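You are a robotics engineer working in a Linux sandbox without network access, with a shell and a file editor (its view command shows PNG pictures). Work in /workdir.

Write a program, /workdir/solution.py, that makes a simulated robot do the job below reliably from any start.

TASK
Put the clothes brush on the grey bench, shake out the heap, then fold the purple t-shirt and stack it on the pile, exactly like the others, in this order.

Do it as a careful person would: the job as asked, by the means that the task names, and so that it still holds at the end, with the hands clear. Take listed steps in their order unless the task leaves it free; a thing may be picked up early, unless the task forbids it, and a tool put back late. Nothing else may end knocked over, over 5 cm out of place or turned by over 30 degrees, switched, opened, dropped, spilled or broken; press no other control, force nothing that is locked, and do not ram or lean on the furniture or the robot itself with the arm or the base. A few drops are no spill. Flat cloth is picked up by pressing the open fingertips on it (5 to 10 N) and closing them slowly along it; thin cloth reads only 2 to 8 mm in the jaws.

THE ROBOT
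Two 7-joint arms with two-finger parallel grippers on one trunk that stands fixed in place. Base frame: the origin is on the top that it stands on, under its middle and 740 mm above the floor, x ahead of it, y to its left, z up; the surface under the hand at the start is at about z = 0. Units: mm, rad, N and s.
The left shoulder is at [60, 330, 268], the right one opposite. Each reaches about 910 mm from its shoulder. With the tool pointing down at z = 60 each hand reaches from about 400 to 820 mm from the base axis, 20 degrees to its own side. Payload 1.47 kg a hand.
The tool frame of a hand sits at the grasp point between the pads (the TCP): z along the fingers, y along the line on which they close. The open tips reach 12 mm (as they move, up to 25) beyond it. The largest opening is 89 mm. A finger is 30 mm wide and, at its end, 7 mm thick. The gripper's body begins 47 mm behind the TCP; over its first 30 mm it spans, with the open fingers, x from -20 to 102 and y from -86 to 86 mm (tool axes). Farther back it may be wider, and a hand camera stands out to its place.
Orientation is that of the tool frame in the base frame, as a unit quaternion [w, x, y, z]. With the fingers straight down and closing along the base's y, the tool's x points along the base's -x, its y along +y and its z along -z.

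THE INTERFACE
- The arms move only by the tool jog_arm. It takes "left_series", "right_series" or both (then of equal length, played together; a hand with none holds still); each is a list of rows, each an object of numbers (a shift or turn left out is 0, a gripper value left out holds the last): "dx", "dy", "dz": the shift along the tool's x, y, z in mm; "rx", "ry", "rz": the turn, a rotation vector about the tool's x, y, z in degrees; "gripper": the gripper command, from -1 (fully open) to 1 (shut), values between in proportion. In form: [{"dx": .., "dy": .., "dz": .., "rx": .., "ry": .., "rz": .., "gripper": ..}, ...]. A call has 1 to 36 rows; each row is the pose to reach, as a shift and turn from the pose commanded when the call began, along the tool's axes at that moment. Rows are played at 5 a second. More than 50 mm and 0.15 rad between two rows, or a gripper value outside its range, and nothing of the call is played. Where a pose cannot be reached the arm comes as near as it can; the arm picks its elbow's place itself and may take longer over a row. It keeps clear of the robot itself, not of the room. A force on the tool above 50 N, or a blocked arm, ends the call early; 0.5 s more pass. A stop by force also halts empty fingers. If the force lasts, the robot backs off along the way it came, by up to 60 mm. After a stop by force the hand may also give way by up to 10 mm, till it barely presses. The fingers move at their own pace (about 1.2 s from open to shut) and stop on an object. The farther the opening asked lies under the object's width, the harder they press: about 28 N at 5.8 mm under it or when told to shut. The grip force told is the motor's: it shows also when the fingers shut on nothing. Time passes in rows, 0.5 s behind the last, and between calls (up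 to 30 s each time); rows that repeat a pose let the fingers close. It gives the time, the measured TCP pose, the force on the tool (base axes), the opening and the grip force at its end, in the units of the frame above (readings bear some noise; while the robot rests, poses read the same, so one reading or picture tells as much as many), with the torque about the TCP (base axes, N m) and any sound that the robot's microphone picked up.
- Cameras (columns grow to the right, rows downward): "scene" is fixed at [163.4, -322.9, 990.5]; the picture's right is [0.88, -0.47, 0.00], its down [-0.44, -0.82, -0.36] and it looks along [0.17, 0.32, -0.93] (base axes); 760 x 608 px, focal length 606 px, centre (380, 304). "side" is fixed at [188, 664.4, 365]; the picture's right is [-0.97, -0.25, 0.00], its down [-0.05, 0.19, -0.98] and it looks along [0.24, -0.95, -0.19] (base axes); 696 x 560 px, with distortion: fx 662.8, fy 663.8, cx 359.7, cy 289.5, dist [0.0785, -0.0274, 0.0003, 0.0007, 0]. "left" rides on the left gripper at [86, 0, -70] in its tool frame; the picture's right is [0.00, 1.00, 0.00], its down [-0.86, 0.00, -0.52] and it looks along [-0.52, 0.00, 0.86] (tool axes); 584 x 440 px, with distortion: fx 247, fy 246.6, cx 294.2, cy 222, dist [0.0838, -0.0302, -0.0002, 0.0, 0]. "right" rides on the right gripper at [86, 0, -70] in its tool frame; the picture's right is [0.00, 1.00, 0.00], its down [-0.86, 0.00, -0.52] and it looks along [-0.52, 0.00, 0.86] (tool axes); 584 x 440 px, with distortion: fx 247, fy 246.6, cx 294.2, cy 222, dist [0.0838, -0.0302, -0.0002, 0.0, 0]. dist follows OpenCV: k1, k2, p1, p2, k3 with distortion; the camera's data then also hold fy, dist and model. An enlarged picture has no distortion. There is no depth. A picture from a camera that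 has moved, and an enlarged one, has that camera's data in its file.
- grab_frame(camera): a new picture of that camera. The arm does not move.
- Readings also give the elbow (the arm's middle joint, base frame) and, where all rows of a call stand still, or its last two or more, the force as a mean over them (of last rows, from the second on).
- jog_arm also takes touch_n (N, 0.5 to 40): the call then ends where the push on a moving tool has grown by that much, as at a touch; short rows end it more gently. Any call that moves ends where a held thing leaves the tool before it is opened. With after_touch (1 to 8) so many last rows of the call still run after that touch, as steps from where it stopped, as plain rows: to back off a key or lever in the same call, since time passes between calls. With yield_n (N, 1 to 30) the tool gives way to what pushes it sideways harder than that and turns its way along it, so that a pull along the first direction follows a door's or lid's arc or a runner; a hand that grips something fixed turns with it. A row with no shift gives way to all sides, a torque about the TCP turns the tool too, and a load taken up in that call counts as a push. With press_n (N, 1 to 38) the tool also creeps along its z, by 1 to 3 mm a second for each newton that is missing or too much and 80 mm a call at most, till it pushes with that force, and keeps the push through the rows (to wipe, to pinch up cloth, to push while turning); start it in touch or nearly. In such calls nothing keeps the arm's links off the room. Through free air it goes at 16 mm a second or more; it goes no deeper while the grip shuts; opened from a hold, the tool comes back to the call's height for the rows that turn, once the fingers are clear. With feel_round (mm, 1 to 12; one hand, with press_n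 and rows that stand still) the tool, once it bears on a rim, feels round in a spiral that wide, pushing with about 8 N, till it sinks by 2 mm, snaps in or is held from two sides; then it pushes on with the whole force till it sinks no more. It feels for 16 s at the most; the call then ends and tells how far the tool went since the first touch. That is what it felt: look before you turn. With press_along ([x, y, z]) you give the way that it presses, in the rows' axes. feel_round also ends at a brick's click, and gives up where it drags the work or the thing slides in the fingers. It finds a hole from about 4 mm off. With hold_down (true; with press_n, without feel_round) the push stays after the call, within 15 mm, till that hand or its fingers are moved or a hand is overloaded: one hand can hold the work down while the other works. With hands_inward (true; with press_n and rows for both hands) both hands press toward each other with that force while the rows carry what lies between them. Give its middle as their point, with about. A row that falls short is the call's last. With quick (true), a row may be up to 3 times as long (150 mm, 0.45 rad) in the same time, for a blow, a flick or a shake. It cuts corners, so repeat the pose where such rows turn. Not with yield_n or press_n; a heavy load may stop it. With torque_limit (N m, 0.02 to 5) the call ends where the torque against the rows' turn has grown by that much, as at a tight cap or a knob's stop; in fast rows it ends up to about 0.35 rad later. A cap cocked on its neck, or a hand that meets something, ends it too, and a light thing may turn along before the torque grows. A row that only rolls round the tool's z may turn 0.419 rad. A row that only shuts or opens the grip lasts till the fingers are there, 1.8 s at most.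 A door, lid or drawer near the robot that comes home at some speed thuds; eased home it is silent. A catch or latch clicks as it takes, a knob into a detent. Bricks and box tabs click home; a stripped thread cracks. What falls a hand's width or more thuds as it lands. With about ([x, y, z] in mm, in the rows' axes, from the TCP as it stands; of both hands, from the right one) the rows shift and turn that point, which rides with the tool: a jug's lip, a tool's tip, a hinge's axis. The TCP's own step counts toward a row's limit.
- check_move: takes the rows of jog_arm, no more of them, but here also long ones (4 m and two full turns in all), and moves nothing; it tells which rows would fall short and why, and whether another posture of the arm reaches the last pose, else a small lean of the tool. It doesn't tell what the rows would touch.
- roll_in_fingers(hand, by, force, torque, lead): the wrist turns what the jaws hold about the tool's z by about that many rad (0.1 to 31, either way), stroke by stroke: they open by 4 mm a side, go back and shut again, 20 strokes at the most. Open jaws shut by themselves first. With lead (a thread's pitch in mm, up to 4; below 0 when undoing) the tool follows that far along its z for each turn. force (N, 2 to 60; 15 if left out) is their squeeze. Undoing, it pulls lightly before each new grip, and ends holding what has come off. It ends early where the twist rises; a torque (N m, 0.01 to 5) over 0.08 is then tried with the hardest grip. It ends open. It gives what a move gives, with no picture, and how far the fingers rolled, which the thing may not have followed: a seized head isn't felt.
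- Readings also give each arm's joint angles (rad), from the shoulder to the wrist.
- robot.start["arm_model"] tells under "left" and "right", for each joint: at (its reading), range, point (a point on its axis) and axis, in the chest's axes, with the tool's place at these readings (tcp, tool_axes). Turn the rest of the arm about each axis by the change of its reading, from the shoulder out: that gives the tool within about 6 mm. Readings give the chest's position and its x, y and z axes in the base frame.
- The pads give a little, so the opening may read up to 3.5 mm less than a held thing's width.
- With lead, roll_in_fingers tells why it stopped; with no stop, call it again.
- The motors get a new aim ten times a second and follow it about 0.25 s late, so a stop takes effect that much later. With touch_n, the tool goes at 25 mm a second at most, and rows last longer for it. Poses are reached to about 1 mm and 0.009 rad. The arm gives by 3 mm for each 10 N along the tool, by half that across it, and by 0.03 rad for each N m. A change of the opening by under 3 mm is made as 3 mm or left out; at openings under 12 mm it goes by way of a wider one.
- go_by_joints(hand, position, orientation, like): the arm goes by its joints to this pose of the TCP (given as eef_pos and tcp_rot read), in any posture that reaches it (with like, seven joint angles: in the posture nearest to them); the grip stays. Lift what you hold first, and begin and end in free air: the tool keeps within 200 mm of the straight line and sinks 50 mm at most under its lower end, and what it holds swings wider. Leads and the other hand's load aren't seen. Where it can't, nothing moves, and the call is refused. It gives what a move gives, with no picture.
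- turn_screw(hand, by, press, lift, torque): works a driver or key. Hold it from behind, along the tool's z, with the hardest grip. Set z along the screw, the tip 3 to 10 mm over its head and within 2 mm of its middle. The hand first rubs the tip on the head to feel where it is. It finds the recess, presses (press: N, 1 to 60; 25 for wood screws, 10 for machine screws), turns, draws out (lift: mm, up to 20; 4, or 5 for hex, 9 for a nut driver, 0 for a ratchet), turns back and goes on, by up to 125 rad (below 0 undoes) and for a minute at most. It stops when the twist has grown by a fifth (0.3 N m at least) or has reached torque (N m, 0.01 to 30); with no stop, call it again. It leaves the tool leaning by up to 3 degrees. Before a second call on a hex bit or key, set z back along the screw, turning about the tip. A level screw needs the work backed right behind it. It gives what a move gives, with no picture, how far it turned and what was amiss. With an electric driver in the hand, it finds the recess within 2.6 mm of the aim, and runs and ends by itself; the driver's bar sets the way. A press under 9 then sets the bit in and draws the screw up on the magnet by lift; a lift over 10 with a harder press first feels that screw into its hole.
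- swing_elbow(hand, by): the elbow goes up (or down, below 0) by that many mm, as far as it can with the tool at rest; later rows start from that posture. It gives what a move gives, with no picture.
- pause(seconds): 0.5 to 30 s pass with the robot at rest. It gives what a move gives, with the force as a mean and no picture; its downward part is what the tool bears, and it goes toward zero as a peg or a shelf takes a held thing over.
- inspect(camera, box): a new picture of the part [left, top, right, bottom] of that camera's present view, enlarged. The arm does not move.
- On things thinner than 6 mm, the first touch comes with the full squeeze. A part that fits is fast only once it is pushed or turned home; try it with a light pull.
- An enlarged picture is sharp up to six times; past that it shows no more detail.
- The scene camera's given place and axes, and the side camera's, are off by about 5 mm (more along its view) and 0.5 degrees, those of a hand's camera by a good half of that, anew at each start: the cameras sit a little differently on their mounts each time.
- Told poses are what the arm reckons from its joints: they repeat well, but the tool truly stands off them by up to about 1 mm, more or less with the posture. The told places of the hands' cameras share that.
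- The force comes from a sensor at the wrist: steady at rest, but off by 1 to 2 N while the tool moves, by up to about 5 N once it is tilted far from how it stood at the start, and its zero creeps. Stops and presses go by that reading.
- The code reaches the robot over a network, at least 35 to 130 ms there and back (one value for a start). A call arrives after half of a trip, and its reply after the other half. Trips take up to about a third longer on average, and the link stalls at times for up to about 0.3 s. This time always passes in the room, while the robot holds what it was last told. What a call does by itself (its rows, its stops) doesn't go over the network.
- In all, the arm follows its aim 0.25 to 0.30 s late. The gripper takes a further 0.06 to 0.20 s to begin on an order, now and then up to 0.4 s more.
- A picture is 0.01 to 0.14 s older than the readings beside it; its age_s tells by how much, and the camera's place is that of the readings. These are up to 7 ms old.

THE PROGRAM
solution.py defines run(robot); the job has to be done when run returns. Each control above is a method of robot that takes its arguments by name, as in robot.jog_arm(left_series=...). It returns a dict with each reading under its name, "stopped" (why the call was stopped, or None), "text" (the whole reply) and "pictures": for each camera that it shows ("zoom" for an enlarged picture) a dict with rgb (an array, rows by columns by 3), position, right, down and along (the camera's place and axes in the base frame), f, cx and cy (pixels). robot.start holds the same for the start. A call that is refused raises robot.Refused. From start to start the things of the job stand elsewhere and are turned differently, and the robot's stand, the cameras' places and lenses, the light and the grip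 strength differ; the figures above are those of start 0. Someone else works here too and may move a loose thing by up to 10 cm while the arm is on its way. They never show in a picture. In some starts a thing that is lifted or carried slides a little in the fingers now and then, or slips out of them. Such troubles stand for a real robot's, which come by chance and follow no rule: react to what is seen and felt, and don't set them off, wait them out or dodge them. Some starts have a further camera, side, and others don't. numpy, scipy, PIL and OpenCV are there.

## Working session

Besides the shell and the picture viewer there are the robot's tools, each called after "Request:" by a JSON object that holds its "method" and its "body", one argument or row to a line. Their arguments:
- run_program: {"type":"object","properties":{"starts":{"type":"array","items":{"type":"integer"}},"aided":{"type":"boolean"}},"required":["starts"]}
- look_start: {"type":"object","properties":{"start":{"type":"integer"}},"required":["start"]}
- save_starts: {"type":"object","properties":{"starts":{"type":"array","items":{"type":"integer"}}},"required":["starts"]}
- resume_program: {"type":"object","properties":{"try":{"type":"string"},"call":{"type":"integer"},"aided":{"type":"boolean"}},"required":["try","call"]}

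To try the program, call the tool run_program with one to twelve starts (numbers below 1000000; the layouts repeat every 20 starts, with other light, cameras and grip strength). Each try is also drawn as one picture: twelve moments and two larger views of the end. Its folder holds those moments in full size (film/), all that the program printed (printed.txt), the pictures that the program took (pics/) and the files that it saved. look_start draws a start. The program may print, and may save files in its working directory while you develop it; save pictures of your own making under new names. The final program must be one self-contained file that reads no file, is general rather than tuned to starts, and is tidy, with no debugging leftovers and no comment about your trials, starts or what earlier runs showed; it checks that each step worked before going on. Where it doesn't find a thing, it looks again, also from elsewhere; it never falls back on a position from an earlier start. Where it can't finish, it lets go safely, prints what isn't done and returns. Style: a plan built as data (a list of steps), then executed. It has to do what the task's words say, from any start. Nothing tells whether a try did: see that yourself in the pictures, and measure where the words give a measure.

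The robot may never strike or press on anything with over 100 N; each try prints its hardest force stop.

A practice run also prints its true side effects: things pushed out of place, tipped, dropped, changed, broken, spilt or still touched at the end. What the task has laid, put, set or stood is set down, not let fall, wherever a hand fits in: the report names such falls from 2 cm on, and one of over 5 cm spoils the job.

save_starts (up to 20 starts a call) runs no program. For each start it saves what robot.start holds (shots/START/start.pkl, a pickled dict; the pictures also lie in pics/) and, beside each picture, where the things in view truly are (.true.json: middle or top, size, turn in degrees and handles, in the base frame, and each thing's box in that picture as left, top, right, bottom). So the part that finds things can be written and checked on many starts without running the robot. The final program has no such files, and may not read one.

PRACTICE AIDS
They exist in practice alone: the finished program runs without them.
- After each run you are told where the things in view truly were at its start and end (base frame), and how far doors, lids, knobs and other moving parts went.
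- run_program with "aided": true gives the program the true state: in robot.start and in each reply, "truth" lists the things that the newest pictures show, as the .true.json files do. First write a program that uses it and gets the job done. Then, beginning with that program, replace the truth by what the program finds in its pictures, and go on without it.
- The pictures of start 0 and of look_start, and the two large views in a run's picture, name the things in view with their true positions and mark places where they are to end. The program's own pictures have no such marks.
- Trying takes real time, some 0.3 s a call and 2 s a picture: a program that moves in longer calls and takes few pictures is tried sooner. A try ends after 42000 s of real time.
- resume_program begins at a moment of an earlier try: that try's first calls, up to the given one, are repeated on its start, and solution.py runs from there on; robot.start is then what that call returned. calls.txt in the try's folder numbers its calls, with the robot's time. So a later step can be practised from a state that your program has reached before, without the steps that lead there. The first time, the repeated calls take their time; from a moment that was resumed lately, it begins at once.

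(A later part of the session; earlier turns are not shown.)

```bash
cd /workdir && sed -n 330,661p dev/p4.py
```

```text
        strain, heading = self.easiest("right", place, inward)
        if length(place - end) < 0.6 * length(start - end) or strain == math.inf:
            return False
        self.pinch({"right": (place, heading)}, top=8)
        return True

    def shake_out(self):
        """The lowest point of a hanging shirt is a corner, so end with a corner in each hand."""
        corner, self.corner = self.corner, None
        if corner:
            self.pinch({self.work_with("left"): corner})
        by_corner = bool(corner) or self.pinch_edge(range(-180, 180, 15))
        for _ in range(4):
            start, end = self.shake_and_trail(*((840, 300) if by_corner else (740, 160)))
            if by_corner and self.pinch_tail(start, end):
                self.stretch(540)
                return self.lay_away(470)
            self.arms.move({"left": [{"place": end + [110, 20], "z": 40}, {"opening": 60}, {}, {"z": 200}]}, speed=70)
            self.pinch_edge(bearing(start - end) + np.array([-15, 0, 15]))
            by_corner = True
        raise Trouble("the shirt does not hang loose")

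    def stretch(self, width, shakes=2):
        """Lift the shirt, draw the hands apart till it pulls, and shake it."""
        self.arms.carry([{"z": 100}, {"place": [HANG_X + 40, self.hem_y + 320], "z": 580, "angle": 90, "width": width}, {}], speed=80)
        if not self.arms.carry([{"width": 820}], speed=5, touch_n=3):
            raise Trouble("the shirt does not come taut")
        width = self.arms.bar()[5] - 6
        up, down = {"z": 580}, {"z": 490}
        self.arms.carry([{"width": width - 10}, *[down, down, up, up] * shakes, {"width": width}], speed=FAST)

    def lay_away(self, depth):
        """Lay the stretched shirt down so that the hands end at the wall."""
        y, width = sum(self.lane) / 2, self.arms.bar()[5]
        start, end = np.array([HANG_X, y]), np.array([self.room.back - 68, y])
        slope_from = np.clip(depth - 15, end[0] - start[0], 520)
        self.lay(start, end, slope_from, 14, min(width, self.lane[1] - self.lane[0] - 50))
        self.note_hold(end, width, -1, slope_from - (end[0] - start[0]))

    def lay_toward(self):
        """Lay the stretched shirt down so that the hands end near the robot; what hung on the far side ends on top."""
        y, width = self.hem_y + 312, self.arms.bar()[5]
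        start, end = np.array([self.room.back - 75, y]), np.array([np.clip(self.room.back - 455, 180, 265), y])
        self.arms.carry([{"place": [min(start[0], 420), y], "z": 530}, {"place": start + [27, 0], "z": 515}, {}])
        self.lay(start, end, length(end - start) - 10, 14)
        self.note_hold(end - [PLEAT, 0], width, 1)

    # ------------------------------------------------------------ spreading

    def see_fit(self):
        self.fit = Fit.best(self.see_shirt(), self.hold)
        self.face_up |= self.fit.face_up()

    def best_pair(self):
        """Of the landmarks in sight, the two that bring the shirt nearest to lying spread with its hem to the right."""
        ranks = {("shoulder", True): 0, ("sleeve", False): 2, ("shoulder", False): 2.5, ("sleeve", True): 3}
        spots, options = self.fit.spots() if self.fit.score > 150 else {}, []
        pinches = {key: self.easiest("right" if key[0] == "hem" else "left", *spots[key][:2]) for key in spots}
        upper = [key for key in spots if key[0] != "hem" and pinches[key][0] < math.inf]
        for left, right in itertools.product(upper, spots.keys() & {("hem", 1), ("hem", -1)}):
            span = spots[left][0] - spots[right][0]
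            if length(span) > 230 and span[1] > -40 and pinches[right][0] < math.inf:
                ends = np.array([np.multiply(LANDMARKS[name][0], [1, side]) for name, side in (left, right)])
                cost = ranks[left[0], left[1] == right[1]] + 2.5 * (length(ends - self.fit.held).max() < 110)
                cost += sum(spots[key][2] + pinches[key][0] / 80 for key in (left, right))
                options.append((cost, ends, {hand: (spots[key][0], pinches[key][1]) for key, hand in zip((left, right), HANDS)}))
        if options:
            return min(options, key=lambda option: option[0])[1:]
        if upper:
            key = min(upper, key=lambda key: (key[0] == "sleeve") + spots[key][2] + pinches[key][0] / 80)
            self.corner = spots[key][0], pinches[key][1]
        raise Trouble("no corners of the shirt can be made out that would bring its hem to the right")

    def spread(self):
        """Take better and better pairs of corners, till the shirt lies flat along the bench."""
        for _ in range(5):
            self.see_fit()
            if self.fit.fold_ends() is not None:
                return
            ends, spots = self.best_pair()
            self.pinch(spots)
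            self.stretch(length(ends[1] - ends[0]) - 80)
            if ends[0, 1] * ends[1, 1] > 0:
                self.lay_toward()
            else:
                self.lay_away(np.abs((PATTERN - ends[0]) @ direction(bearing(ends[1] - ends[0]) + 90)).max())
        raise Trouble("the shirt does not come to lie flat")

    # ------------------------------------------------------------ folding

    def pinch_line(self, ends):
        """Pinch a line along the bench: its shoulder end with the left hand, its hem end with the right."""
        axis = bearing(ends[1] - ends[0])
        self.pinch({hand: (end, self.easiest(hand, end, axis, 45)[1]) for hand, end in zip(HANDS, ends)})

    def fold_first_side(self):
        """Lifted by its far fold line and laid toward the robot, the shirt turns over, with that side folded onto it."""
        for _ in range(4):
            ends, turns_over = self.fit.fold_ends(), self.hold.trail[0] > 0
            if ends is None:
                raise Trouble("the shirt does not lie spread")
            face_up = self.face_up != turns_over
            self.pinch_line(ends)
            self.stretch(length(ends[1] - ends[0]) - 10, shakes=0)
            self.lay_toward()
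            self.face_up = face_up
            self.see_fit()
            if turns_over and not self.face_up and self.second_fold() is not None:
                return
        raise Trouble("the first side does not fold")

    def second_fold(self):
        """Where to pinch the sleeve and the hem, and where to bring them; None unless the first fold is straight and in its place."""
        ends, shirt = self.fit.fold_ends(), self.fit.shirt
        if ends is None:
            return None
        fold = shirt.edge[(shirt.normals[:, 0] < -0.8) & (shirt.edge[:, 1] < ends[0, 1]) & (shirt.edge[:, 1] > ends[1, 1])]
        if len(fold) < 40:
            return None
        line = np.polyfit(fold[:, 1], fold[:, 0], 1)
        halves = ends[:, 0] - FOLD_ENDS[:, 1] - np.polyval(line, ends[:, 1])
        if np.abs(np.polyval(line, fold[:, 1]) - fold[:, 0]).max() > 20 or (np.abs(halves - PACKET[1] / 2) > [28, 40]).any():
            return None
        spots = {hand: self.side_grip(hand, anchor, points) for hand, anchor, points in zip(HANDS, FOLD_ENDS, (SLEEVE_GRIPS, HEM_GRIPS))}
        if not all(spots.values()):
            return None
        grips, across = np.array([place for place, _ in spots.values()]), direction(-math.degrees(math.atan(line[0])))
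        beyond = (grips[:, 0] - np.polyval(line, grips[:, 1])) * across[0] - np.clip(2 * halves[0], PACKET[1] - 5, PACKET[1] + 6)
        return spots, beyond, across

    def side_grip(self, hand, anchor, points):
        """The place and heading of an early one of some points on the pattern's far side that lies well on the cloth."""
        side, options = [1, self.fit.free_side()], [(math.inf, 0, None)]
        for rank, place in enumerate(self.fit.locate(anchor * side, spread=170, share=0).place(points * side), 1):
            strain, heading = self.easiest(hand, place, 90)
            if value_at(self.fit.shirt.depth, place) > 18:
                options.append((strain + 10 * rank, rank, (place, heading)))
        return min(options)[2]

    def fold_second_side(self):
        spots, beyond, across = self.second_fold()
        self.pinch(spots)
        paths = {}
        for (hand, (grip, _)), radius in zip(spots.items(), beyond):
            way = 2 * radius - PLEAT - 8
            paths[hand] = [{"place": grip - share * way * across, "z": 16 + rise * (0.6 * radius - 5)}
                           for share, rise in ((0.03, 0.2), (0.25, 0.8), (0.55, 1.0), (0.85, 0.6), (1.0, 0.05))]
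            paths[hand] += [{}, {"opening": 36}, {}, {"z": 130}]
        self.arms.move(paths, speed=35)
        self.seen = self.see_shirt(z=8)
        self.strip = self.seen.folded(90)
        self.check_shape(self.seen, self.strip, (660, PACKET[1]), (45, 24), 18)

    def check_shape(self, shirt, box, size, tolerance, stray):
        if (np.abs(np.subtract(box.size, size)) > tolerance).any():
            raise Trouble(f"the folded shirt measures {box.size[0]:.0f} by {box.size[1]:.0f} mm")
        if np.abs(box.local(shirt.edge)[:, 1]).max() > box.size[1] / 2 + stray:
            raise Trouble("a part of the shirt sticks out")

    def end_spots(self, box, end, bite):
        """Where the inner fingers go at the two corners of an end; the left hand takes the far one."""
        edge = box.local(self.seen.edge) * [end, 1]
        sides = edge[np.abs(edge[:, 0] - box.size[0] / 2 + 78) < 34, 1]
        spots = {}
        for hand, across in zip(HANDS, (sides.min() + SCOOP["inset"], sides.max() - SCOOP["inset"])):
            along = edge[np.abs(edge[:, 1] - across) < 10, 0].max()
            spots[hand] = box.at(end * (along - bite), across)
        return spots

    def see_collar(self, angle):
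        """The middle of the strip at its collar's points, seen by the hands that hold up its hem; or None."""
        shirt = Shirt(View([self.picture("left")], 6.0, self.room, fingers_open=False))
        hands = self.arms.bar()[:2]
        edge, normals = turned(shirt.edge - hands, -angle), turned(shirt.normals, -angle)
        front = edge[(normals[:, 0] > 0.5) & (edge[:, 0] > 60) & (np.abs(edge[:, 1]) < 160)]
        if len(front) < 15:
            return None
        tip = np.sort(front[:, 0])[-2]
        sides = [edge[(side * normals[:, 1] > 0.85) & (side * edge[:, 1] > 80) & (np.abs(edge[:, 0] - tip + 85) < 35), 1] for side in (1, -1)]
        if min(map(len, sides)) < 3 or abs(np.median(sides[0]) - np.median(sides[1]) - self.strip.size[1]) > 40:
            return None
        return hands + turned([tip, np.mean([np.median(side) for side in sides])], angle)

    def fold_hem_over(self):
        """The strip is drawn along till both hands will reach its collar; then its hem goes over in a low arc."""
        self.find_pile(self.pile.middle)
        strip, z = self.strip, SCOOP["arc"]
        for hand, place in self.end_spots(strip, -1, SCOOP["hem_bite"]).items():
            self.scoop({hand: place}, strip.angle, SCOOP["hem_bite"], SCOOP["hem_thick"], SCOOP["hem_slant"])
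            self.arms.move({hand: [{"z": 22, "tilt": 0, "slant": -12}]}, speed=SLOW)
        start, collar = self.arms.bar()[:2], strip.at(strip.size[0] / 2)
        pull = max(collar[1] - COLLAR_Y, 50)
        turn = np.array([max(start[0], 325 + 0.1 * pull), start[1] + 50 - pull])
        angle = bearing(collar - turn)
        collar, along = collar - pull * direction(angle), direction(angle)
        self.arms.carry([{"z": 45, "speed": SLOW}, {"place": (3 * start + turn) / 4, "z": 90, "slant": -22},
                         {"place": turn, "z": z, "angle": angle - 90}])
        for before in (240, 190, 140):
            self.arms.carry([{"place": collar - before * along, "slant": 0}, {}])
            if (seen := self.see_collar(angle)) is not None:
                break
        else:
            raise Trouble("the collar is not in sight")
        end = seen - (SCOOP["short"] + SCOOP["grip"]) * along
        self.arms.carry([{"place": end - 90 * along, "z": z - 35}, {"place": end - 30 * along, "z": 62, "speed": SLOW},
                         *self.smoothing_release(end, 28, angle)])
        self.packet = Box(seen - PACKET[0] / 2 * along, PACKET, angle)
        self.see_packet("left", self.packet.at(70))
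        self.check_shape(self.seen, self.packet, (self.strip.size[0] / 2, PACKET[1]), (30, 24), 15)

    def see_packet(self, hand, above):
        heights = 12 + PILE_HEIGHT * np.clip(1.2 - self.pile.distance(MAP) / 80, 0, 1)
        self.seen = Shirt(View(self.look({self.work_with(hand): above}, z=370), heights, self.room))
        self.packet = self.seen.folded(self.packet.angle)

    def run_on_pile(self, width):
        """Where along the pile the hands start and end laying, as far as the right shoulder and the left arm allow."""
        pile = self.pile

        def roomy(along):
            tips = np.array([pile.at(along, side * width / 2) for side in (1, -1)])
            return length(tips - SHOULDER["right"][:2]).min() > SCOOP["crowd"] and tips[:, 0].min() > 110

        def in_reach(along):
            pose = [*pile.at(along + 25, width / 2), PILE_HEIGHT + 50, pile.angle + 90, 0, 0, SCOOP["end_slant"]]
            return self.room.lean("left", pose)[1][0] >= 0
        return (next(filter(roomy, np.arange(SCOOP["touch"], 0, 2.0)), 0.0),
                next(filter(in_reach, np.arange(SCOOP["finish"], 0, -5.0)), 0.0))

    def stack(self):
        """Hung by its open end and laid down away from the robot, the packet turns face up."""
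        self.find_pile(self.pile.middle)
        packet, pile = self.packet, self.pile
        self.scoop(self.end_spots(packet, 1, SCOOP["bite"]), packet.angle + 180, SCOOP["bite"], SCOOP["thick"], SCOOP["slant"])
        bar, back = self.arms.bar(), -direction(packet.angle)
        hang = self.strip.size[0] / 2 - SCOOP["grip"]
        lifted, top, turn = bar[:2] + 0.8 * hang * back, PILE_HEIGHT + hang, pile.angle + 180 - packet.angle
        start, end = self.run_on_pile(bar[5])
        turning_place, low = np.array([min(300, self.room.back - 380), lifted[1]]), PILE_HEIGHT + 28 + SCOOP["finish"] - end
        self.arms.carry([{"z": 30, "slant": -12, "speed": SLOW}, {"place": bar[:2] + 60 * back, "z": 100, "slant": 0, "speed": SLOW},
                         {"place": lifted, "z": 335},
                         {"place": (lifted + turning_place) / 2, "z": top - 10, "angle": bar[4] + turn / 2, "slant": 28},
                         {"place": turning_place, "z": top + 24, "angle": bar[4] + turn, "slant": SCOOP["start_slant"]},
                         {"place": np.maximum(pile.at(start), [260, -1000])}, {"place": pile.at(start), "speed": SLOW}, {}, {}])
        self.arms.carry([{"z": top + 2, "speed": SLOW}, {"place": pile.at(start + 12), "z": top - 30, "speed": SLOW},
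                         {"place": pile.at(start + 100 - SCOOP["sag"]), "z": top - 100, "slant": 25, "speed": 35},
                         {"place": pile.at(end - 35), "z": low + 27, "slant": SCOOP["end_slant"], "speed": 35},
                         *self.smoothing_release(pile.at(end), low, pile.angle)])

    def stroke(self, place, shift, force):
        """Wipe the open fingertips over the shirt on the pile."""
        heading = heading_along("right", place, self.pile.angle)
        self.arms.move({"right": [{"place": place, "z": PILE_HEIGHT + 110, "heading": heading, **UPRIGHT, "opening": 80}]})
        self.arms.move({"right": [{"z": PILE_HEIGHT + 22}]}, speed=SLOW)
        self.arms.move({"right": [*[{}] * 7, {"place": place + shift}, {}]}, speed=5, press_n=force)
        self.arms.move({"right": [{"z": PILE_HEIGHT + 110}]}, speed=STEADY)

    def edges_on_pile(self):
        """The near, far, right and left edges of the shirt, in the pile's axes."""
        self.packet = self.pile
        self.see_packet("right", self.pile.middle)
        low, high = np.percentile(self.pile.local(self.seen.edge), [1, 99], axis=0)
        return np.array([low[0], high[0], low[1], high[1]])

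    def square_up(self):
        near, far, right, left = self.edges_on_pile()
        self.check_shape(self.seen, self.packet, PACKET, (30, 24), 15)
        if area(self.seen.print) < 450:
            raise Trouble("the shirt does not lie face up")

    # ------------------------------------------------------------ ending

    def let_go(self):
        """Put down whatever is held, and open the hands above it."""
        hands = [hand for hand in HANDS if self.arms.opening[hand] < 25]
        self.arms.holding.clear()
        if not hands:
            return
        stages = [([{"z": min(130, *(self.arms.pose(hand)[2] for hand in hands))}], {"speed": STEADY}),
                  ([{"z": 20}], {"speed": 5, "touch_n": 4}), ([{"opening": 60}, {}, {"z": 220}], {"speed": STEADY})]
        for path, options in stages:
            with contextlib.suppress(Trouble, self.robot.Refused):
                self.arms.move(dict.fromkeys(hands, path), **options)

    def clear_hands(self):
        self.rest(*HANDS)


@dataclass
class Step:
    name: str
    action: callable
    tries: int = 3
    back_to: str = None         # where to go on after a failure; by default this step is repeated


PLAN = [
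    Step("look over the bench", Job.survey),
    Step("put the brush on the bench", Job.put_brush_on_bench, tries=5),
    Step("make room", Job.park_tray, tries=4),
    Step("shake out the heap", Job.shake_out, tries=5),
    Step("spread the shirt", Job.spread, tries=6, back_to="shake out the heap"),
    Step("fold the first side", Job.fold_first_side, tries=4, back_to="spread the shirt"),
    Step("fold the second side", Job.fold_second_side, back_to="shake out the heap"),
    Step("fold the hem over", Job.fold_hem_over, back_to="shake out the heap"),
    Step("stack the shirt on the pile", Job.stack, back_to="shake out the heap"),
    Step("square the shirt up", Job.square_up, back_to="shake out the heap"),
    Step("put the tray back", Job.return_tray),
    Step("clear the hands", Job.clear_hands),
]


def run(robot):
    job = Job(robot)
    names = [step.name for step in PLAN]
    failures = dict.fromkeys(names, 0)
    index = 0
    while index < len(PLAN):
        step = PLAN[index]
        try:
            step.action(job)
            print(f"done: {step.name}")
            index += 1
        except (Trouble, robot.Refused) as trouble:
            print(f"could not {step.name}: {trouble}")
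            failures[step.name] += 1
            if job.room:
                job.let_go()
            if failures[step.name] >= step.tries:
                print("not done: " + ", ".join(names[index:]))
                return
            index = names.index(step.back_to or step.name)
```

```bash
cd /workdir && cat dev/p2.py dev/dbg.py
```

```text
# ---------------------------------------------------------------- seeing
# The hand cameras' pictures are laid onto a level plane: row and column of that map are x and y.

CELL = 2.5
MAP_ORIGIN = np.array([-200.0, -1100.0])
MAP = np.stack(np.meshgrid(np.arange(MAP_ORIGIN[0], 850, CELL), np.arange(MAP_ORIGIN[1], 950, CELL), indexing="ij"), -1)
COLOURS = {                     # log(red / green) and log(blue / green), less those of the bench
    "bench": (0.01, -0.01), "shirt": (0.13, 0.48), "pile": (0.39, 0.22), "tray": (-0.38, 0.29),
    "board": (0.24, -0.39), "brush": (0.36, -0.32), "rag": (0.75, -1.05)}
OPEN_FINGER = np.array([        # one finger and half the gripper in a picture, in focal lengths from its middle
    [0.55, 0.14], [0.37, 0.14], [0.32, 0.40], [0.48, 0.74], [0.0, 0.74], [0.0, 1.0], [1.3, 1.0], [1.25, 0.84], [0.93, 0.55]])
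SHUT_FINGER = np.array([[0.0, 0.03], [0.14, 0.03], [0.3, 0.5], [0.75, 0.8], [0.8, 1.0], [0.0, 1.0]])


def disc(diameter):
    size = 2 * round(diameter / CELL / 2) + 1
    return cv2.getStructuringElement(cv2.MORPH_ELLIPSE, (size, size))


def opened(mask, diameter):
    return cv2.morphologyEx(mask.astype(np.uint8), cv2.MORPH_OPEN, disc(diameter)) > 0


def closed(mask, diameter):
    return cv2.morphologyEx(mask.astype(np.uint8), cv2.MORPH_CLOSE, disc(diameter)) > 0


def grown(mask, by):
    return cv2.dilate(mask.astype(np.uint8), disc(2 * by)) > 0


def area(mask):
    return np.count_nonzero(mask) * CELL ** 2


def to_cells(points):
    """Places as the (column, row) pairs that OpenCV draws with."""
    return np.round((np.asarray(points) - MAP_ORIGIN) / CELL)[..., ::-1].astype(np.int32)


def value_at(layer, points):
    cells = np.clip(to_cells(points), 0, [layer.shape[1] - 1, layer.shape[0] - 1])
    return layer[cells[..., 1], cells[..., 0]]


def filled(outline):
    return cv2.fillPoly(np.zeros(MAP.shape[:2], np.uint8), [to_cells(outline)], 1) > 0


def outlines(mask):
    """The outer outlines of a mask's patches, the largest first."""
    found, _ = cv2.findContours(mask.astype(np.uint8), cv2.RETR_EXTERNAL, cv2.CHAIN_APPROX_NONE)
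    return [MAP_ORIGIN + CELL * line[:, 0, ::-1] for line in sorted(found, key=cv2.contourArea, reverse=True)]


def box_round(points, near_angle=None):
    """The rectangle that fits an outline best, along its longer side or the side nearest a given angle."""
    def spread(angle):
        local = turned(points, -angle)
        low, high = np.percentile(local, [4, 96], axis=0)
        return np.minimum(np.abs(np.minimum(local - low, high - local).min(axis=1)), 12).mean(), angle, low, high
    _, angle, low, high = min((spread(angle) for angle in np.arange(-45, 45, 0.5)), key=lambda fit: fit[0])
    middle, size = turned((low + high) / 2, angle), high - low
    crosswise = size[1] > size[0] if near_angle is None else abs(wrap(angle - near_angle, 0, 180)) > 45
    if crosswise:
        angle, size = angle + 90, size[::-1]
    return Box(middle, tuple(size), wrap(angle, near_angle or 0.0, 180))


def project(picture, points):
    """The pixels of points in a picture, and their place in focal lengths from its middle."""
    offset = (points - picture["position"]).astype(np.float32)
    depth = np.maximum(offset @ np.float32(picture["along"]), 1)
    x, y = offset @ np.float32(picture["right"]) / depth, offset @ np.float32(picture["down"]) / depth
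    k1, k2 = picture.get("dist", (0, 0))[:2]
    square = np.minimum(x * x + y * y, 2.6)
    scale = 1 + k1 * square + k2 * square * square
    return (np.float32(picture["cx"] + picture["f"] * scale * x),
            np.float32(picture["cy"] + picture.get("fy", picture["f"]) * scale * y))


class View:
    """Hand camera pictures seen from above, as if everything lay at one height, or at those of a map.

    The top of a heap seems to lie beside it; carve keeps only what all pictures show as shirt.
    """

    def __init__(self, pictures, z, room, carve=False, fingers_open=True):
        self.room = room
        on_bench = room.beyond(MAP) < 0 if room else True
        points = np.dstack([MAP, np.full(MAP.shape[:2], z)])
        layers, weights = [], []
        for picture in pictures:
            u, v = project(picture, points)
            colour = np.log(cv2.GaussianBlur(picture["rgb"].astype(np.float32), (0, 0), 0.7) + 2)
            layer = cv2.remap(colour, u, v, cv2.INTER_LINEAR)
            free = cv2.remap(self.unmasked(picture, fingers_open), u, v, cv2.INTER_NEAREST) > 0
            free &= ~self.behind(picture.get("links", ()), np.asarray(picture["position"]), np.min(z))
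            weight = free / length(points - picture["position"])
            layers.append(layer - self.bench_colour(layer[weight * on_bench > 0.8 * np.max(weight * on_bench)]))
            blue = layers[-1][..., 2] - layers[-1][..., 1]
            weights.append(weight * np.where(carve & (np.abs(blue) < 0.12), 10, 1))
        best = np.argmax(weights, axis=0)
        colour = np.take_along_axis(np.array(layers), best[None, :, :, None], axis=0)[0]
        self.seen = np.max(weights, axis=0) > 0
        self.light = colour[..., 1]
        self.tint = colour[..., [0, 2]] - colour[..., [1]]
        self.kind = np.argmin([self.unlike(np.float32(tint)) for tint in COLOURS.values()], axis=0)

    def unlike(self, tint):
        """The distance from a colour, which a camera may show somewhat paler or stronger."""
        strength = np.clip(self.tint @ tint / (tint @ tint), 0.8, 1.3)
        return length(self.tint - strength[..., None] * tint)

    @staticmethod
    def unmasked(picture, fingers_open):
        free = np.ones(picture["rgb"].shape[:2], np.uint8)
        for side in (1, -1):
            corners = (OPEN_FINGER if fingers_open else SHUT_FINGER) * [side, 1] * picture["f"] + [picture["cx"], picture["cy"]]
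            cv2.fillPoly(free, [corners.astype(np.int32)], 0)
        return free

    @staticmethod
    def behind(links, eye, z):
        """Where the arms' links, given as points along them, hide the plane."""
        hidden = np.zeros(MAP.shape[:2], np.uint8)
        for point in links:
            if point[2] < eye[2] - 60:
                scale = (eye[2] - z) / (eye[2] - point[2])
                centre = eye[:2] + scale * (point[:2] - eye[:2])
                cv2.circle(hidden, to_cells(centre).tolist(), round(55 * scale / CELL), 1, -1)
        return hidden > 0

    @staticmethod
    def bench_colour(samples):
        """The bench is the commonest grey among the brighter samples."""
        samples = samples[samples[:, 1] > np.percentile(samples[:, 1], 25)][::5]
        tint = samples[:, [0, 2]] - samples[:, [1]]
        grey = np.array([0.02, -0.08])
        for radius in (0.22, 0.14, 0.08):
            distance = length(tint - grey)
            near = distance <= max(radius, np.percentile(distance, 3))
            grey = np.median(tint[near], axis=0)
        return np.median(samples[near, 1]) + np.float32([grey[0], 0, grey[1]])

    def mask(self, colour):
        """Where a colour is seen, on the bench or over one of its open edges."""
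        walled = (MAP[..., 0] > self.room.back + 15) | (MAP[..., 1] < self.room.right)
        return self.seen & (self.kind == list(COLOURS).index(colour)) & ~walled & (self.room.beyond(MAP) < 100)


def find_room(view):
    """The bench ends in a dark seam at the back wall, and in a change of colour at either side."""
    x, y = MAP[:, 0, 0], MAP[0, :, 1]
    ahead = np.abs(y) < 330
    rows = np.nonzero((x > 560) & (view.seen[:, ahead].mean(axis=1) > 0.7))[0]
    back = x[rows[np.argmin([np.median(view.light[row, ahead & view.seen[row]]) for row in rows])]] - 10
    band = (x > back - 260) & (x < back - 40)
    layers = cv2.GaussianBlur(np.dstack([view.light, view.tint]), (0, 0), 1.5)
    slope = (np.gradient(layers, axis=1) * ~grown(~view.seen, 12)[..., None])[band].mean(axis=0)
    edge = length(slope) * (np.abs(y - 20) > 250)
    trials = np.arange(-400, 250, CELL)
    score = sum(np.interp(trials + side * BENCH_SIZE[1] / 2, y, edge, 0, 0) for side in (1, -1))
    middle = trials[np.argmax(score)]
    return Room(back - BENCH_SIZE[0], back, middle - BENCH_SIZE[1] / 2, middle + BENCH_SIZE[1] / 2)


def find_box(view, colour, size, tolerance):
    """The patch of a colour whose rectangle is most like the given size, or None."""
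    mask = opened(closed(view.mask(colour), 8), min(28, size[1] / 2))
    boxes = []
    for line in outlines(mask)[:4]:
        if len(line) * CELL > size[0]:
            boxes.append(box_round(line[~value_at(grown(~view.seen, 6), line)] if len(line) > 200 else line))
    best = min(boxes, key=lambda box: np.abs(np.subtract(box.size, size)).max(), default=None)
    return best if best and np.abs(np.subtract(best.size, size)).max() < tolerance else None


def patch_middle(view, colour, otherwise):
    patches = outlines(opened(view.mask(colour), 20))
    return (patches[0].min(axis=0) + patches[0].max(axis=0)) / 2 if patches else otherwise


import time as _time, functools as _ft, traceback as _tb, builtins as _bi
DBG = dict(mock=None, limit=None, job=None, n=0, hours=2.4)
_run = run
class _Limit(BaseException): pass
def _fmt(v):
    if isinstance(v, np.ndarray): return str(v.round(1).tolist())
    if isinstance(v, (float, np.floating)): return f'{v:.1f}'
    if isinstance(v, dict): return '{' + ', '.join(f'{k}: {_fmt(x)}' for k, x in v.items()) + '}'
    if isinstance(v, (list, tuple)): return '(' + ', '.join(map(_fmt, v)) + ')'
    if isinstance(v, Box): return f'Box{_fmt((v.middle, v.size, v.angle))}'
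    if isinstance(v, (str, int, bool, type(None), np.integer, np.bool_)): return str(v)
    return type(v).__name__
PLAN[8].tries = PLAN[9].tries = 1
def log(*a): _bi.print(f"{DBG['job'].arms.now['clock']:6.1f}", *map(_fmt, a), file=DBG['log'], flush=True)
def _after(cls, name, fn):
    old = getattr(cls, name)
    @_ft.wraps(old)
    def new(self, *a, **k):
        r = old(self, *a, **k)
        try: fn(self, r, *a, **k)
        except Exception: log('dbg error', _tb.format_exc())
        return r
    setattr(cls, name, new)
def _image(shirt):
    v = shirt.view
    im = np.clip(np.exp(np.dstack([v.light + v.tint[..., 1], v.light, v.light + v.tint[..., 0]])) * 190 * v.seen[..., None], 0, 255).astype('u1')
    for c in to_cells(shirt.edge): im[c[1], c[0]] = (0, 255, 255)
    return im
def _save(im, tag):
    r = DBG['job'].room; a, b = to_cells([r.near + 60, r.left - 1120]), to_cells([r.back + 20, r.left + 40]); a = np.maximum(a, 0)
    im = np.ascontiguousarray(im[a[1]:b[1], a[0]:b[0]][::-1, ::-1]); DBG['n'] += 1
    cv2.putText(im, f"{DBG['n']} {DBG['job'].arms.now['clock']:.0f}s {tag}", (3, 14), 0, .45, (0, 255, 0)); cv2.imwrite(f"d{DBG['n']:02d}.png", im)
def _shirt(self, r, *a, **k):
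    DBG['shirt'] = self; _save(_image(self), f'area {area(self.mask) / 1000:.0f} hid {self.hidden:.0f}')
def _fit(self, r, *a, **k):
    f = self.fit; im = _image(f.shirt)
    for part, c in ((f.main, (0, 255, 0)), (f.flap, (255, 200, 0))):
        for p in to_cells(part.place(SEAM)[f.flat(part) > 0]): im[p[1], p[0]] = c
    cv2.polylines(im, [to_cells(f.hold.ends)], False, (0, 0, 255))
    for p in to_cells(f.shirt.printed()): im[p[1], p[0]] = (255, 255, 255)
    spots = f.spots()
    for s in spots.values(): cv2.circle(im, to_cells(s[0]).tolist(), 4, (0, 128, 255))
    DBG['n'] -= 1; _save(im, f'fit {f.score:.0f} up {f.face_up()} hid {f.shirt.hidden:.0f}')
    log('FIT', DBG['n'], f.score, 'held', f.held, 'up', f.face_up(), 'ends', f.fold_ends(), list(spots))
    if m := DBG['mock']:
        log('   true held', DBG.get('held'))
def _send(self, r, rows, options):
    n = self.now; DBG['calls'] = DBG.get('calls', 0) + 1
    log('  jog', len(rows), options, n['stopped'] or '', *[f"| {h[0]} {self.pose(h)[:5].round().astype(int).tolist()} gap {self.gap(h)} g{n[h + '_grip_force']} F{n[h + '_force']} e{np.round(n[h + '_elbow']).astype(int).tolist()} q{_fmt(np.array(n[h + '_joint angles'])[[0, 1, 2, 4, 6]])}" for h in rows[0]])
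    if 'short' in n['text'] or ('press_n' not in options and not n['stopped'] and any(length(self.tcp(h)[0] - rows[-1][h][0]) > 5 for h in rows[-1])):
        log('   TEXT', [self.tcp(h)[0] - rows[-1][h][0] for h in rows[-1]], {k: v for k, v in n.items() if not k.startswith(('left_', 'right_', 'chest', 'pict', 'text', 'truth'))}, n['text'][:520].replace('\n', ' / '), *[n[h + '_joint angles'].__repr__() for h in HANDS])
    if (m := DBG['mock']) and all(m.att.values()): DBG['held'] = np.array([m.c.U[m.att[h][0]].mean(0)[::-1] for h in HANDS])
    if DBG['limit'](): raise _Limit
_after(Shirt, '__init__', _shirt); _after(Job, 'see_fit', _fit); _after(Arms, 'send', _send)
def _trace(name):
    old = getattr(Job, name)
    @_ft.wraps(old)
    def new(self, *a, **k):
        log('>', name, a, k or '')
        r = old(self, *a, **k)
        if r is not None: log('<', name, r)
        return r
    setattr(Job, name, new)
for _n in 'find grasp free_place pinch scoop lay shake_and_trail stretch lay_toward lay_away best_pair second_fold check_shape note_hold carry_tray see_collar end_spots stroke edges_on_pile run_on_pile'.split():
    if hasattr(Job, _n): _trace(_n)
def _step(step):
    old = step.action
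    def new(job):
        DBG['job'] = job; DBG['step'] = step.name; log('=====', step.name, f"real {(_time.time() - DBG['t0']) / 60:.0f} min")
        if DBG['mock']: DBG['mock'].tag = step.name
        if step.name == DBG.get('until'): raise _Limit
        try: return old(job)
        except Exception as e: log('!!!!!', step.name, repr(e)); raise
    step.action = new
for _s in PLAN: _step(_s)
def _shot(job, tag):
    if DBG['mock']: return
    DBG['s'] = DBG.get('s', 0) + 1; ims = []
    for cam in ('scene', 'side'):
        if cam in job.robot.start['pictures']: ims.append(cv2.resize(job.robot.grab_frame(camera=cam)['pictures'][cam]['rgb'][..., ::-1], (700, 560)))
    im = np.hstack(ims); cv2.putText(im, f"s{DBG['s']} {job.arms.now['clock']:.0f}s {tag}", (3, 550), 0, .9, (0, 255, 0), 2); cv2.imwrite(f"s{DBG['s']:02d}.jpg", im); log('SHOT', DBG['s'], tag)
for _n in ('shake_and_trail', 'stretch', 'see_shirt', 'see_packet', 'scoop', 'see_collar'): _after(Job, _n, lambda self, r, *a, _n=_n, **k: _shot(self, _n))
_after(Arms, 'unwind', lambda self, r, hand, *a: log('UNWIND', hand, self.now[hand + '_joint angles']))
_carry = Arms.carry
def _carry2(self, path, **k):
    r = _carry(self, path, **k)
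    if DBG.get('step', '').startswith('stack') and path[0].get('z') == 30:
        _shot(DBG['job'], 'hang')
        if not DBG['mock']: [DBG['job'].robot.grab_frame(camera=h) for h in HANDS]
    return r
Arms.carry = _carry2
_check = Job.check_shape
def _check2(self, shirt, box, size, tolerance, stray):
    try: _check(self, shirt, box, size, tolerance, stray)
    except Trouble as t:
        log('LENIENT', str(t)); _check(self, shirt, box, size, (90, 90) if size[0] < 500 else (70, 45), 90 if size[0] < 500 else 60)
Job.check_shape = _check2
_VAR = {}
def run(robot):
    import os, re
    SCOOP.update(_VAR.get(int(re.findall(r'\d+', os.getcwd())[-1]) % 20, {}))
    DBG.update(log=open('log.txt', 'w'), n=0, t0=_time.time())
    if not DBG['mock']: DBG['limit'] = lambda: _time.time() - DBG['t0'] > DBG['hours'] * 3600 or DBG['job'].arms.now['clock'] > DBG.get('clock', 1e9)
    try: _run(robot)
    except _Limit: print('limit')
```

```bash
cd /workdir && cat dev/p3.py; cat dev/e7.py; cat dev/mk.sh sim/dry.sh sim/lg.sh sim/par.sh
```

```text
# ---------------------------------------------------------------- the shirt
# Places on the shirt are (down from the back of the neck, out from its middle line).

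HALF_PATTERN = np.array([(-5, 0), (-17, 72), (2, 90), (44, 203), (154, 367), (276, 285), (255, 243), (652, 240)], float)
PATTERN = np.vstack([HALF_PATTERN, HALF_PATTERN[:0:-1] * [1, -1]])
LANDMARKS = {                   # where to pinch, the way into the cloth there, and how far off a hold may be
    "hem": ((623, 211), -135, 85), "shoulder": ((66, 190), -22, 85), "sleeve": ((170, 332), -78, 110)}
FOLD_ENDS = np.array([(54.0, 162.0), (626.0, 150.0)])       # where to pinch for a side fold: shoulder and hem
SLEEVE_GRIPS = np.array([(146, 310), (138, 295), (128, 280), (120, 266), (130, 252), (150, 248)], float)
HEM_GRIPS = np.array([(625, 212), (618, 204), (605, 200), (595, 190)], float)
PRINT = Box(np.array([208.0, 0.0]), (120.0, 220.0), 0.0)
STEP = 8.0                      # between the points of an outline


def along_outline(line, smooth=0.0):
    """Even points along a closed line, and their outward normals."""
    ring = np.vstack([line, line[:1]])
    run = np.concatenate([[0], np.cumsum(length(np.diff(ring, axis=0)))])
    marks = np.arange(0, run[-1], STEP)

    def at(shift):
        return np.column_stack([np.interp(marks + shift, run, axis, period=run[-1]) for axis in ring.T])
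    tangent = at(5 + smooth) - at(-5 - smooth)
    winding = np.sign(cv2.contourArea(line.astype(np.float32), True))
    return at(0), turned(tangent / np.maximum(length(tangent), 1e-6)[:, None], -90 * winding)


def depth_map(mask):
    """The distance from a mask's edge: above zero inside it, below zero outside."""
    inside, outside = (cv2.distanceTransform(part.astype(np.uint8), cv2.DIST_L2, 5) for part in (mask, ~mask))
    return CELL * (inside - outside)


SEAM, SEAM_NORMALS = along_outline(PATTERN)
PATTERN_DEPTH = depth_map(filled(PATTERN))
FABRIC = MAP[::8, ::8][PATTERN_DEPTH[::8, ::8] > 0]
FABRIC_CELL = (8 * CELL) ** 2


@dataclass
class Placement:
    """Where the flat pattern lies; sign is -1 for a part that lies turned over."""
    origin: np.ndarray
    angle: float
    sign: int = 1

    def turn(self, vectors):
        return turned(np.asarray(vectors) * [1, self.sign], self.angle)

    def place(self, points):
        return self.origin + self.turn(points)

    def on_shirt(self, places):
        return turned(np.asarray(places) - self.origin, -self.angle) * [1, self.sign]


@dataclass
class Hold:
    """How the shirt was last laid: the ends of the held line, as it would lie with no slack."""
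    ends: np.ndarray
    trail: np.ndarray           # from that line toward the rest of the shirt
    slack: float                # how far short of that line the hands let go

    def depth(self, places):
        return (np.asarray(places) - self.ends[0]) @ self.trail

    def mirrored(self, places):
        return places - 2 * self.depth(places)[..., None] * self.trail

    def flap(self, main):
        """The placement of what hung on the other side of the line."""
        return Placement(self.mirrored(main.origin), 2 * bearing(self.trail) + 180 - main.angle, -main.sign)


class Shirt:
    """The shirt as a view shows it."""

    def __init__(self, view):
        lines = outlines(closed(opened(view.mask("shirt"), 6), 12))
        if not lines or area(filled(lines[0])) < 6000:
            raise Trouble("the purple t-shirt is not in sight")
        self.view = view
        self.mask = filled(lines[0])
        self.depth = depth_map(self.mask)
        self.points = MAP[::2, ::2][self.mask[::2, ::2]]
        edge, normals = along_outline(lines[0], smooth=4)
        true_edge = ~value_at(grown(~view.seen, 10), edge)
        self.hidden = STEP * np.count_nonzero(~true_edge)
        self.edge, self.normals = edge[true_edge], normals[true_edge]
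        self.tree = cKDTree(np.hstack([self.edge, 25 * self.normals]))
        self.print = self.printed()

    def tip(self, toward):
        """The farthest point in a direction, the way into the cloth from there, and the area around it."""
        reach = self.points @ toward
        tip = self.points[reach > reach.max() - 4].mean(axis=0)
        near = self.points[length(self.points - tip) < 60]
        return tip, bearing(near.mean(axis=0) - tip), len(near) * (2 * CELL) ** 2

    def inside(self, place, depth):
        """The point nearest to a place that lies so deep within the outline."""
        deep = self.points[value_at(self.depth, self.points) >= min(depth, self.depth.max() - 5)]
        return deep[np.argmin(length(deep - place))]

    def folded(self, near_angle):
        """The rectangle round the folded shirt, along the line midway between its sides."""
        box = box_round(self.edge, near_angle)
        local, outward_across = box.local(self.edge), self.normals @ direction(box.angle + 90)
        sides = [local[(side * outward_across > 0.85) & (side * local[:, 1] > box.size[1] / 4)] for side in (1, -1)]
        if min(map(len, sides)) < 12:
            raise Trouble("the folded shirt has no straight sides")
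        angle = box.angle + math.degrees(np.mean([np.polyfit(*side.T, 1)[0] for side in sides]))
        low, high = np.percentile(turned(self.edge, -angle), [1, 99], axis=0)
        return Box(turned((low + high) / 2, angle), tuple(high - low), angle)

    def printed(self):
        """The places of the dark print, which is on the front."""
        light = cv2.GaussianBlur(self.view.light, (0, 0), 1.0)
        around = cv2.morphologyEx(np.where(self.mask, light, -9).astype(np.float32), cv2.MORPH_CLOSE, disc(70))
        blue = cv2.GaussianBlur(self.view.tint[..., 1], (0, 0), 1.5)
        dark = (around - light > 0.27) & (blue < 0.85 * np.median(blue[self.mask]))
        return MAP[opened(dark & (self.depth > 5) & self.view.seen, 18)]

    def gaps(self, placement):
        """How far each point of the pattern's edge is from a like piece of outline, and from which."""
        return self.tree.query(np.hstack([placement.place(SEAM), 25 * placement.turn(SEAM_NORMALS)]))

    def settle(self, placement, weights, scales=(30, 22, 16, 12, 10, 10)):
        """Draw the weighted part of the pattern's edge onto the outline."""
        for scale in scales:
            gap, index = self.gaps(placement)
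            weight = weights * np.exp(-(gap / scale) ** 2 / 2)
            points, normals = placement.place(SEAM), self.normals[index]
            centre = np.average(points, axis=0, weights=weights + 1e-9)
            slopes = np.column_stack([normals, (turned(points - centre, 90) * normals).sum(axis=1) / 200])
            errors = ((self.edge[index] - points) * normals).sum(axis=1)
            shift = np.linalg.solve((slopes.T * weight) @ slopes + np.eye(3), (slopes.T * weight) @ errors)
            angle = math.degrees(shift[2] / 200)
            placement = Placement(centre + shift[:2] + turned(placement.origin - centre, angle),
                                  placement.angle + angle, placement.sign)
        return placement

    def guesses(self, count=48):
        """Placements for which many pieces of the outline vote."""
        found = []
        for angle in range(0, 360, 4):
            outer, inner = np.nonzero(self.normals @ turned(SEAM_NORMALS, angle).T > 0.96)
            origins = self.edge[outer] - turned(SEAM, angle)[inner]
            votes, xs, ys = np.histogram2d(*origins.T, bins=[np.arange(-400, 1200, 12), np.arange(-1200, 1400, 12)])
            votes = cv2.GaussianBlur(votes, (0, 0), 1.0)
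            rows, columns = np.nonzero(votes == cv2.dilate(votes, np.ones((7, 7))))
            for peak in np.argsort(-votes[rows, columns])[:4]:
                found.append((votes[rows[peak], columns[peak]], Placement(np.array([xs[rows[peak]], ys[columns[peak]]]) + 6.0, angle)))
        chosen = []
        for _, guess in sorted(found, key=lambda item: -item[0]):
            if len(chosen) < count and all(length(guess.place(FOLD_ENDS) - other.place(FOLD_ENDS)).max() > 60 for other in chosen):
                chosen.append(guess)
        return chosen


class Fit:
    """The pattern, folded along the line by which it was held, laid over the shirt's outline."""

    def __init__(self, shirt, hold, guess):
        self.shirt, self.hold = shirt, hold
        self.main = shirt.settle(guess, self.flat(guess))
        self.flap = shirt.settle(hold.flap(self.main), self.flat(hold.flap(self.main)), scales=(25, 18, 12, 10))
        self.main, self.flap = sorted((self.main, self.flap), key=lambda part: -np.sum(hold.depth(part.place(FABRIC)) > 0))
        self.held = self.main.on_shirt(hold.ends)
        matched = np.zeros(len(shirt.edge))
        missing, covered = 0.0, np.zeros(len(shirt.points[::16]), bool)
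        for part in (self.main, self.flap):
            gap, index = shirt.gaps(part)
            np.maximum.at(matched, index, self.flat(part) * np.exp(-(gap / 9) ** 2 / 2))
            fabric = part.place(FABRIC)
            fabric = fabric[(hold.depth(fabric) > hold.slack + 30) & value_at(shirt.view.seen, fabric)]
            missing += np.clip(-value_at(shirt.depth, fabric) / 25, 0, 1).sum() * FABRIC_CELL
            covered |= value_at(PATTERN_DEPTH, part.on_shirt(shirt.points[::16])) > -12
        extra = np.count_nonzero(~covered & (hold.depth(shirt.points[::16]) > 2 * hold.slack + 30)) * FABRIC_CELL
        inset = value_at(PATTERN_DEPTH, self.held)
        astray = np.maximum(np.abs(inset - 20) - 35, 0).sum()
        misprinted = np.all([PRINT.distance(part.on_shirt(shirt.print)) > 25 for part in (self.main, self.flap)], axis=0)
        misprinted &= hold.depth(shirt.print) > 2 * hold.slack + 30
        self.score = STEP * matched.sum() - (missing / 2 + extra) / 80 - 3 * astray - area(misprinted) / 10

    @classmethod
    def best(cls, shirt, hold):
        return max((cls(shirt, hold, guess) for guess in shirt.guesses()), key=lambda fit: fit.score)

    def flat(self, part):
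        """Which points of the pattern's edge lie clear of the held line in this part."""
        return (self.hold.depth(part.place(SEAM)) > self.hold.slack + 15).astype(float)

    def locate(self, point, spread=130, share=0.55):
        """The placement around a point of the shirt, if the outline bears it out there."""
        part = self.main if self.hold.depth(self.main.place(point)) > 0 else self.flap
        away = length(SEAM - point)
        local = self.shirt.settle(part, self.flat(part) * np.exp(-(away / spread) ** 2 / 2))
        borne_out = np.mean(self.shirt.gaps(local)[0][away < 80] < 15) > share
        return local if borne_out and value_at(self.shirt.depth, local.place(point)) > 10 else None

    def spots(self):
        """The landmarks that can be pinched: (name, side) -> place, way into the cloth, and doubt."""
        spots = {}
        for (name, (point, inward, tolerance)), side in itertools.product(LANDMARKS.items(), (1, -1)):
            point = np.multiply(point, [1, side])
            off = length(self.held - point)
            if off.min() < tolerance:
                end = self.hold.ends[np.argmin(off)] + self.hold.slack * self.hold.trail
                place = self.shirt.inside(end, 16)
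                near = self.shirt.points[length(self.shirt.points - place) < 70]
                spots[name, side] = place, bearing(near.mean(axis=0) - place), off.min() / 100
            elif local := self.locate(point):
                other = self.flap if local.sign == self.main.sign else self.main
                overlap = value_at(PATTERN_DEPTH, other.on_shirt(local.place(point))) > -10
                spots[name, side] = local.place(point), bearing(local.turn(direction(inward * side))), 1.0 * overlap
        return spots

    def free_side(self):
        """The side of the shirt away from the held line, if that line runs down the other side."""
        side = -np.sign(self.held[:, 1].mean())
        lengthwise = abs(self.hold.trail @ direction(self.main.angle)) < 0.4
        return side if lengthwise and -side * self.held[:, 1].mean() > 90 else None

    def fold_ends(self):
        """The shoulder and hem ends of the free side's fold line, if the shirt lies spread with its hem to the right."""
        if not self.free_side():
            return None
        points = FOLD_ENDS * [1, self.free_side()]
        parts = [self.locate(point, spread=170, share=0.42) for point in points]
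        if not all(parts):
            return None
        ends = np.array([part.place(point) for part, point in zip(parts, points)])
        return ends if -45 < ends[0, 1] - ends[1, 1] - length(points[1] - points[0]) < 30 else None

    def face_up(self):
        return area(PRINT.distance(self.main.on_shirt(self.shirt.print)) < 20) > 450

import types
_gap = Arms.gap
def _outline(box):
    line = np.array([box.at(*p) for p in ([box.size[0]/2 - 30, box.size[1]/2], [box.size[0]/2, 72], [box.size[0]/2, -72], [box.size[0]/2 - 30, -box.size[1]/2], [-box.size[0]/2, -box.size[1]/2], [-box.size[0]/2, box.size[1]/2])])
    return types.SimpleNamespace(edge=along_outline(line)[0], print=np.zeros((500, 2)) + 1)
def discard(job):
    job.pinch_edge(range(-180, 180, 15))
    job.arms.move({'left': [dict(place=[300, min(job.room.left, 500)], z=800, heading=0), dict(place=[60, max(min(job.room.left + 260, 960), 640)], z=700, heading=90), {}, dict(opening=89), {}, {}]})
    Arms.gap = lambda self, hand: max(_gap(self, hand), 3)
    job.rest(*HANDS)
    Job.see_shirt = lambda self, z=5, heaped=False: self.look({hand: np.array([self.room.back - 220, self.hem_y + 335]) + [0, SIDE[hand] * 190] for hand in HANDS}, heading=0) and _outline(self.strip)
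    Job.check_shape = lambda *a: None
    x0 = np.clip(job.room.back - 455, 180, 265); log('x0', x0, 'hem_y', job.hem_y)
    job.strip = Box(np.array([x0 - 12 + 142, job.hem_y + 337]), (675, 284), 90.0)
def first(job):
    job.see_shirt(); x = job.strip.middle[0] + 150
    job.pinch_line(np.array([[x, job.hem_y + 600], [x, job.hem_y + 25]]))
    job.arms.carry([{"z": 100}, {"place": [HANG_X + 40, job.hem_y + 320], "z": 580, "angle": 90, "width": 570}, {}], speed=80)
    job.lay_toward(); job.see_shirt()
def second(job):
    x = job.strip.middle[0]; spots = {h: job.side_spot(h, p) for h, p in zip(HANDS, (SLEEVE_GRIPS, HEM_GRIPS))}
    job.second_fold = lambda: (spots, np.array([s[0][0] for s in spots.values()]) - x - 142, np.array([1.0, 0]))
    Shirt.folded = None
    try: job.fold_second_side()
    except AttributeError: pass
def _side_spot(job, hand, points):
    P = [np.array([job.strip.middle[0] + o, job.hem_y + 652 - d]) for d, o in points]
    return min((job.easiest(hand, p, 90)[0] + 10 * k, k, (p, job.easiest(hand, p, 90)[1])) for k, p in enumerate(P))[2]
Job.side_spot = _side_spot
def hem(job):
    job.seen = _outline(job.strip)
    def collar(angle):
        [job.picture(h) for h in HANDS]; return job.arms.bar()[:2] + 240 * direction(angle)
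    job.see_collar = collar
    def packet(hand, above):
        job.look({job.work_with(hand): above}, z=370); job.seen = _outline(job.packet); job.seen.print = np.ones((500, 2))
    job.see_packet = packet
    job.fold_hem_over()
def stack(job):
    job.stack(); job.work_with('right'); job.stroke(job.pile.at(110), 25 * direction(job.pile.angle), 3)
def _soft(f):
    def g(job):
        try: f(job)
        except (Trouble, job.robot.Refused) as t: log('!!!!! DRY', f.__name__, repr(t)); job.let_go(); job.rest(*HANDS)
    return g
_new = [Step(f.__name__, _soft(f)) for f in (discard, first, second, hem, stack)]
for _s in _new: _step(_s)
PLAN[3:10] = _new
Arms.carry = _carry
_shot = lambda job, tag: None
#!/bin/bash
cd /workdir/dev; cat "$@" > ../solution.py; python3 -m py_compile ../solution.py
#!/bin/bash
cd /workdir; EXTRA=/workdir/dev/e7.py sim/par.sh "lim=200" "$@" | sed 's/ \[.* t \([0-9]*\) pics [0-9]* swings \([0-9]*\) [0-9]*s/ t\1 u\2/' | sed "s/'[^']*discard': ([^)]*),\? \?//g" | cut -c1-420; grep -h '!!!' $(for s in "$@"; do echo /tmp/mk/$s/log.txt; done) | cut -c1-200
#!/bin/bash
f=$1; [ -d /tmp/mk/$1 ] && f=/tmp/mk/$1 || f=/workdir/runs/$1
awk -v a=$2 -v b=$3 '$1>=a && $1<=b' $f/log.txt | sed 's/ gap [0-9.]* g[0-9.]* F\[[^]]*\]//g; s/, /,/g' | cut -c1-${4:-230}; echo
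#!/bin/bash
# par.sh "opts" starts...
cd /workdir; o=$1; shift; echo "$@" | tr ' ' '\n' | xargs -P2 -I{} sh -c "python3 sim/mock.py {} $o > /tmp/mk_{}.out 2>&1"; for s in "$@"; do cat /tmp/mk_$s.out; done
```

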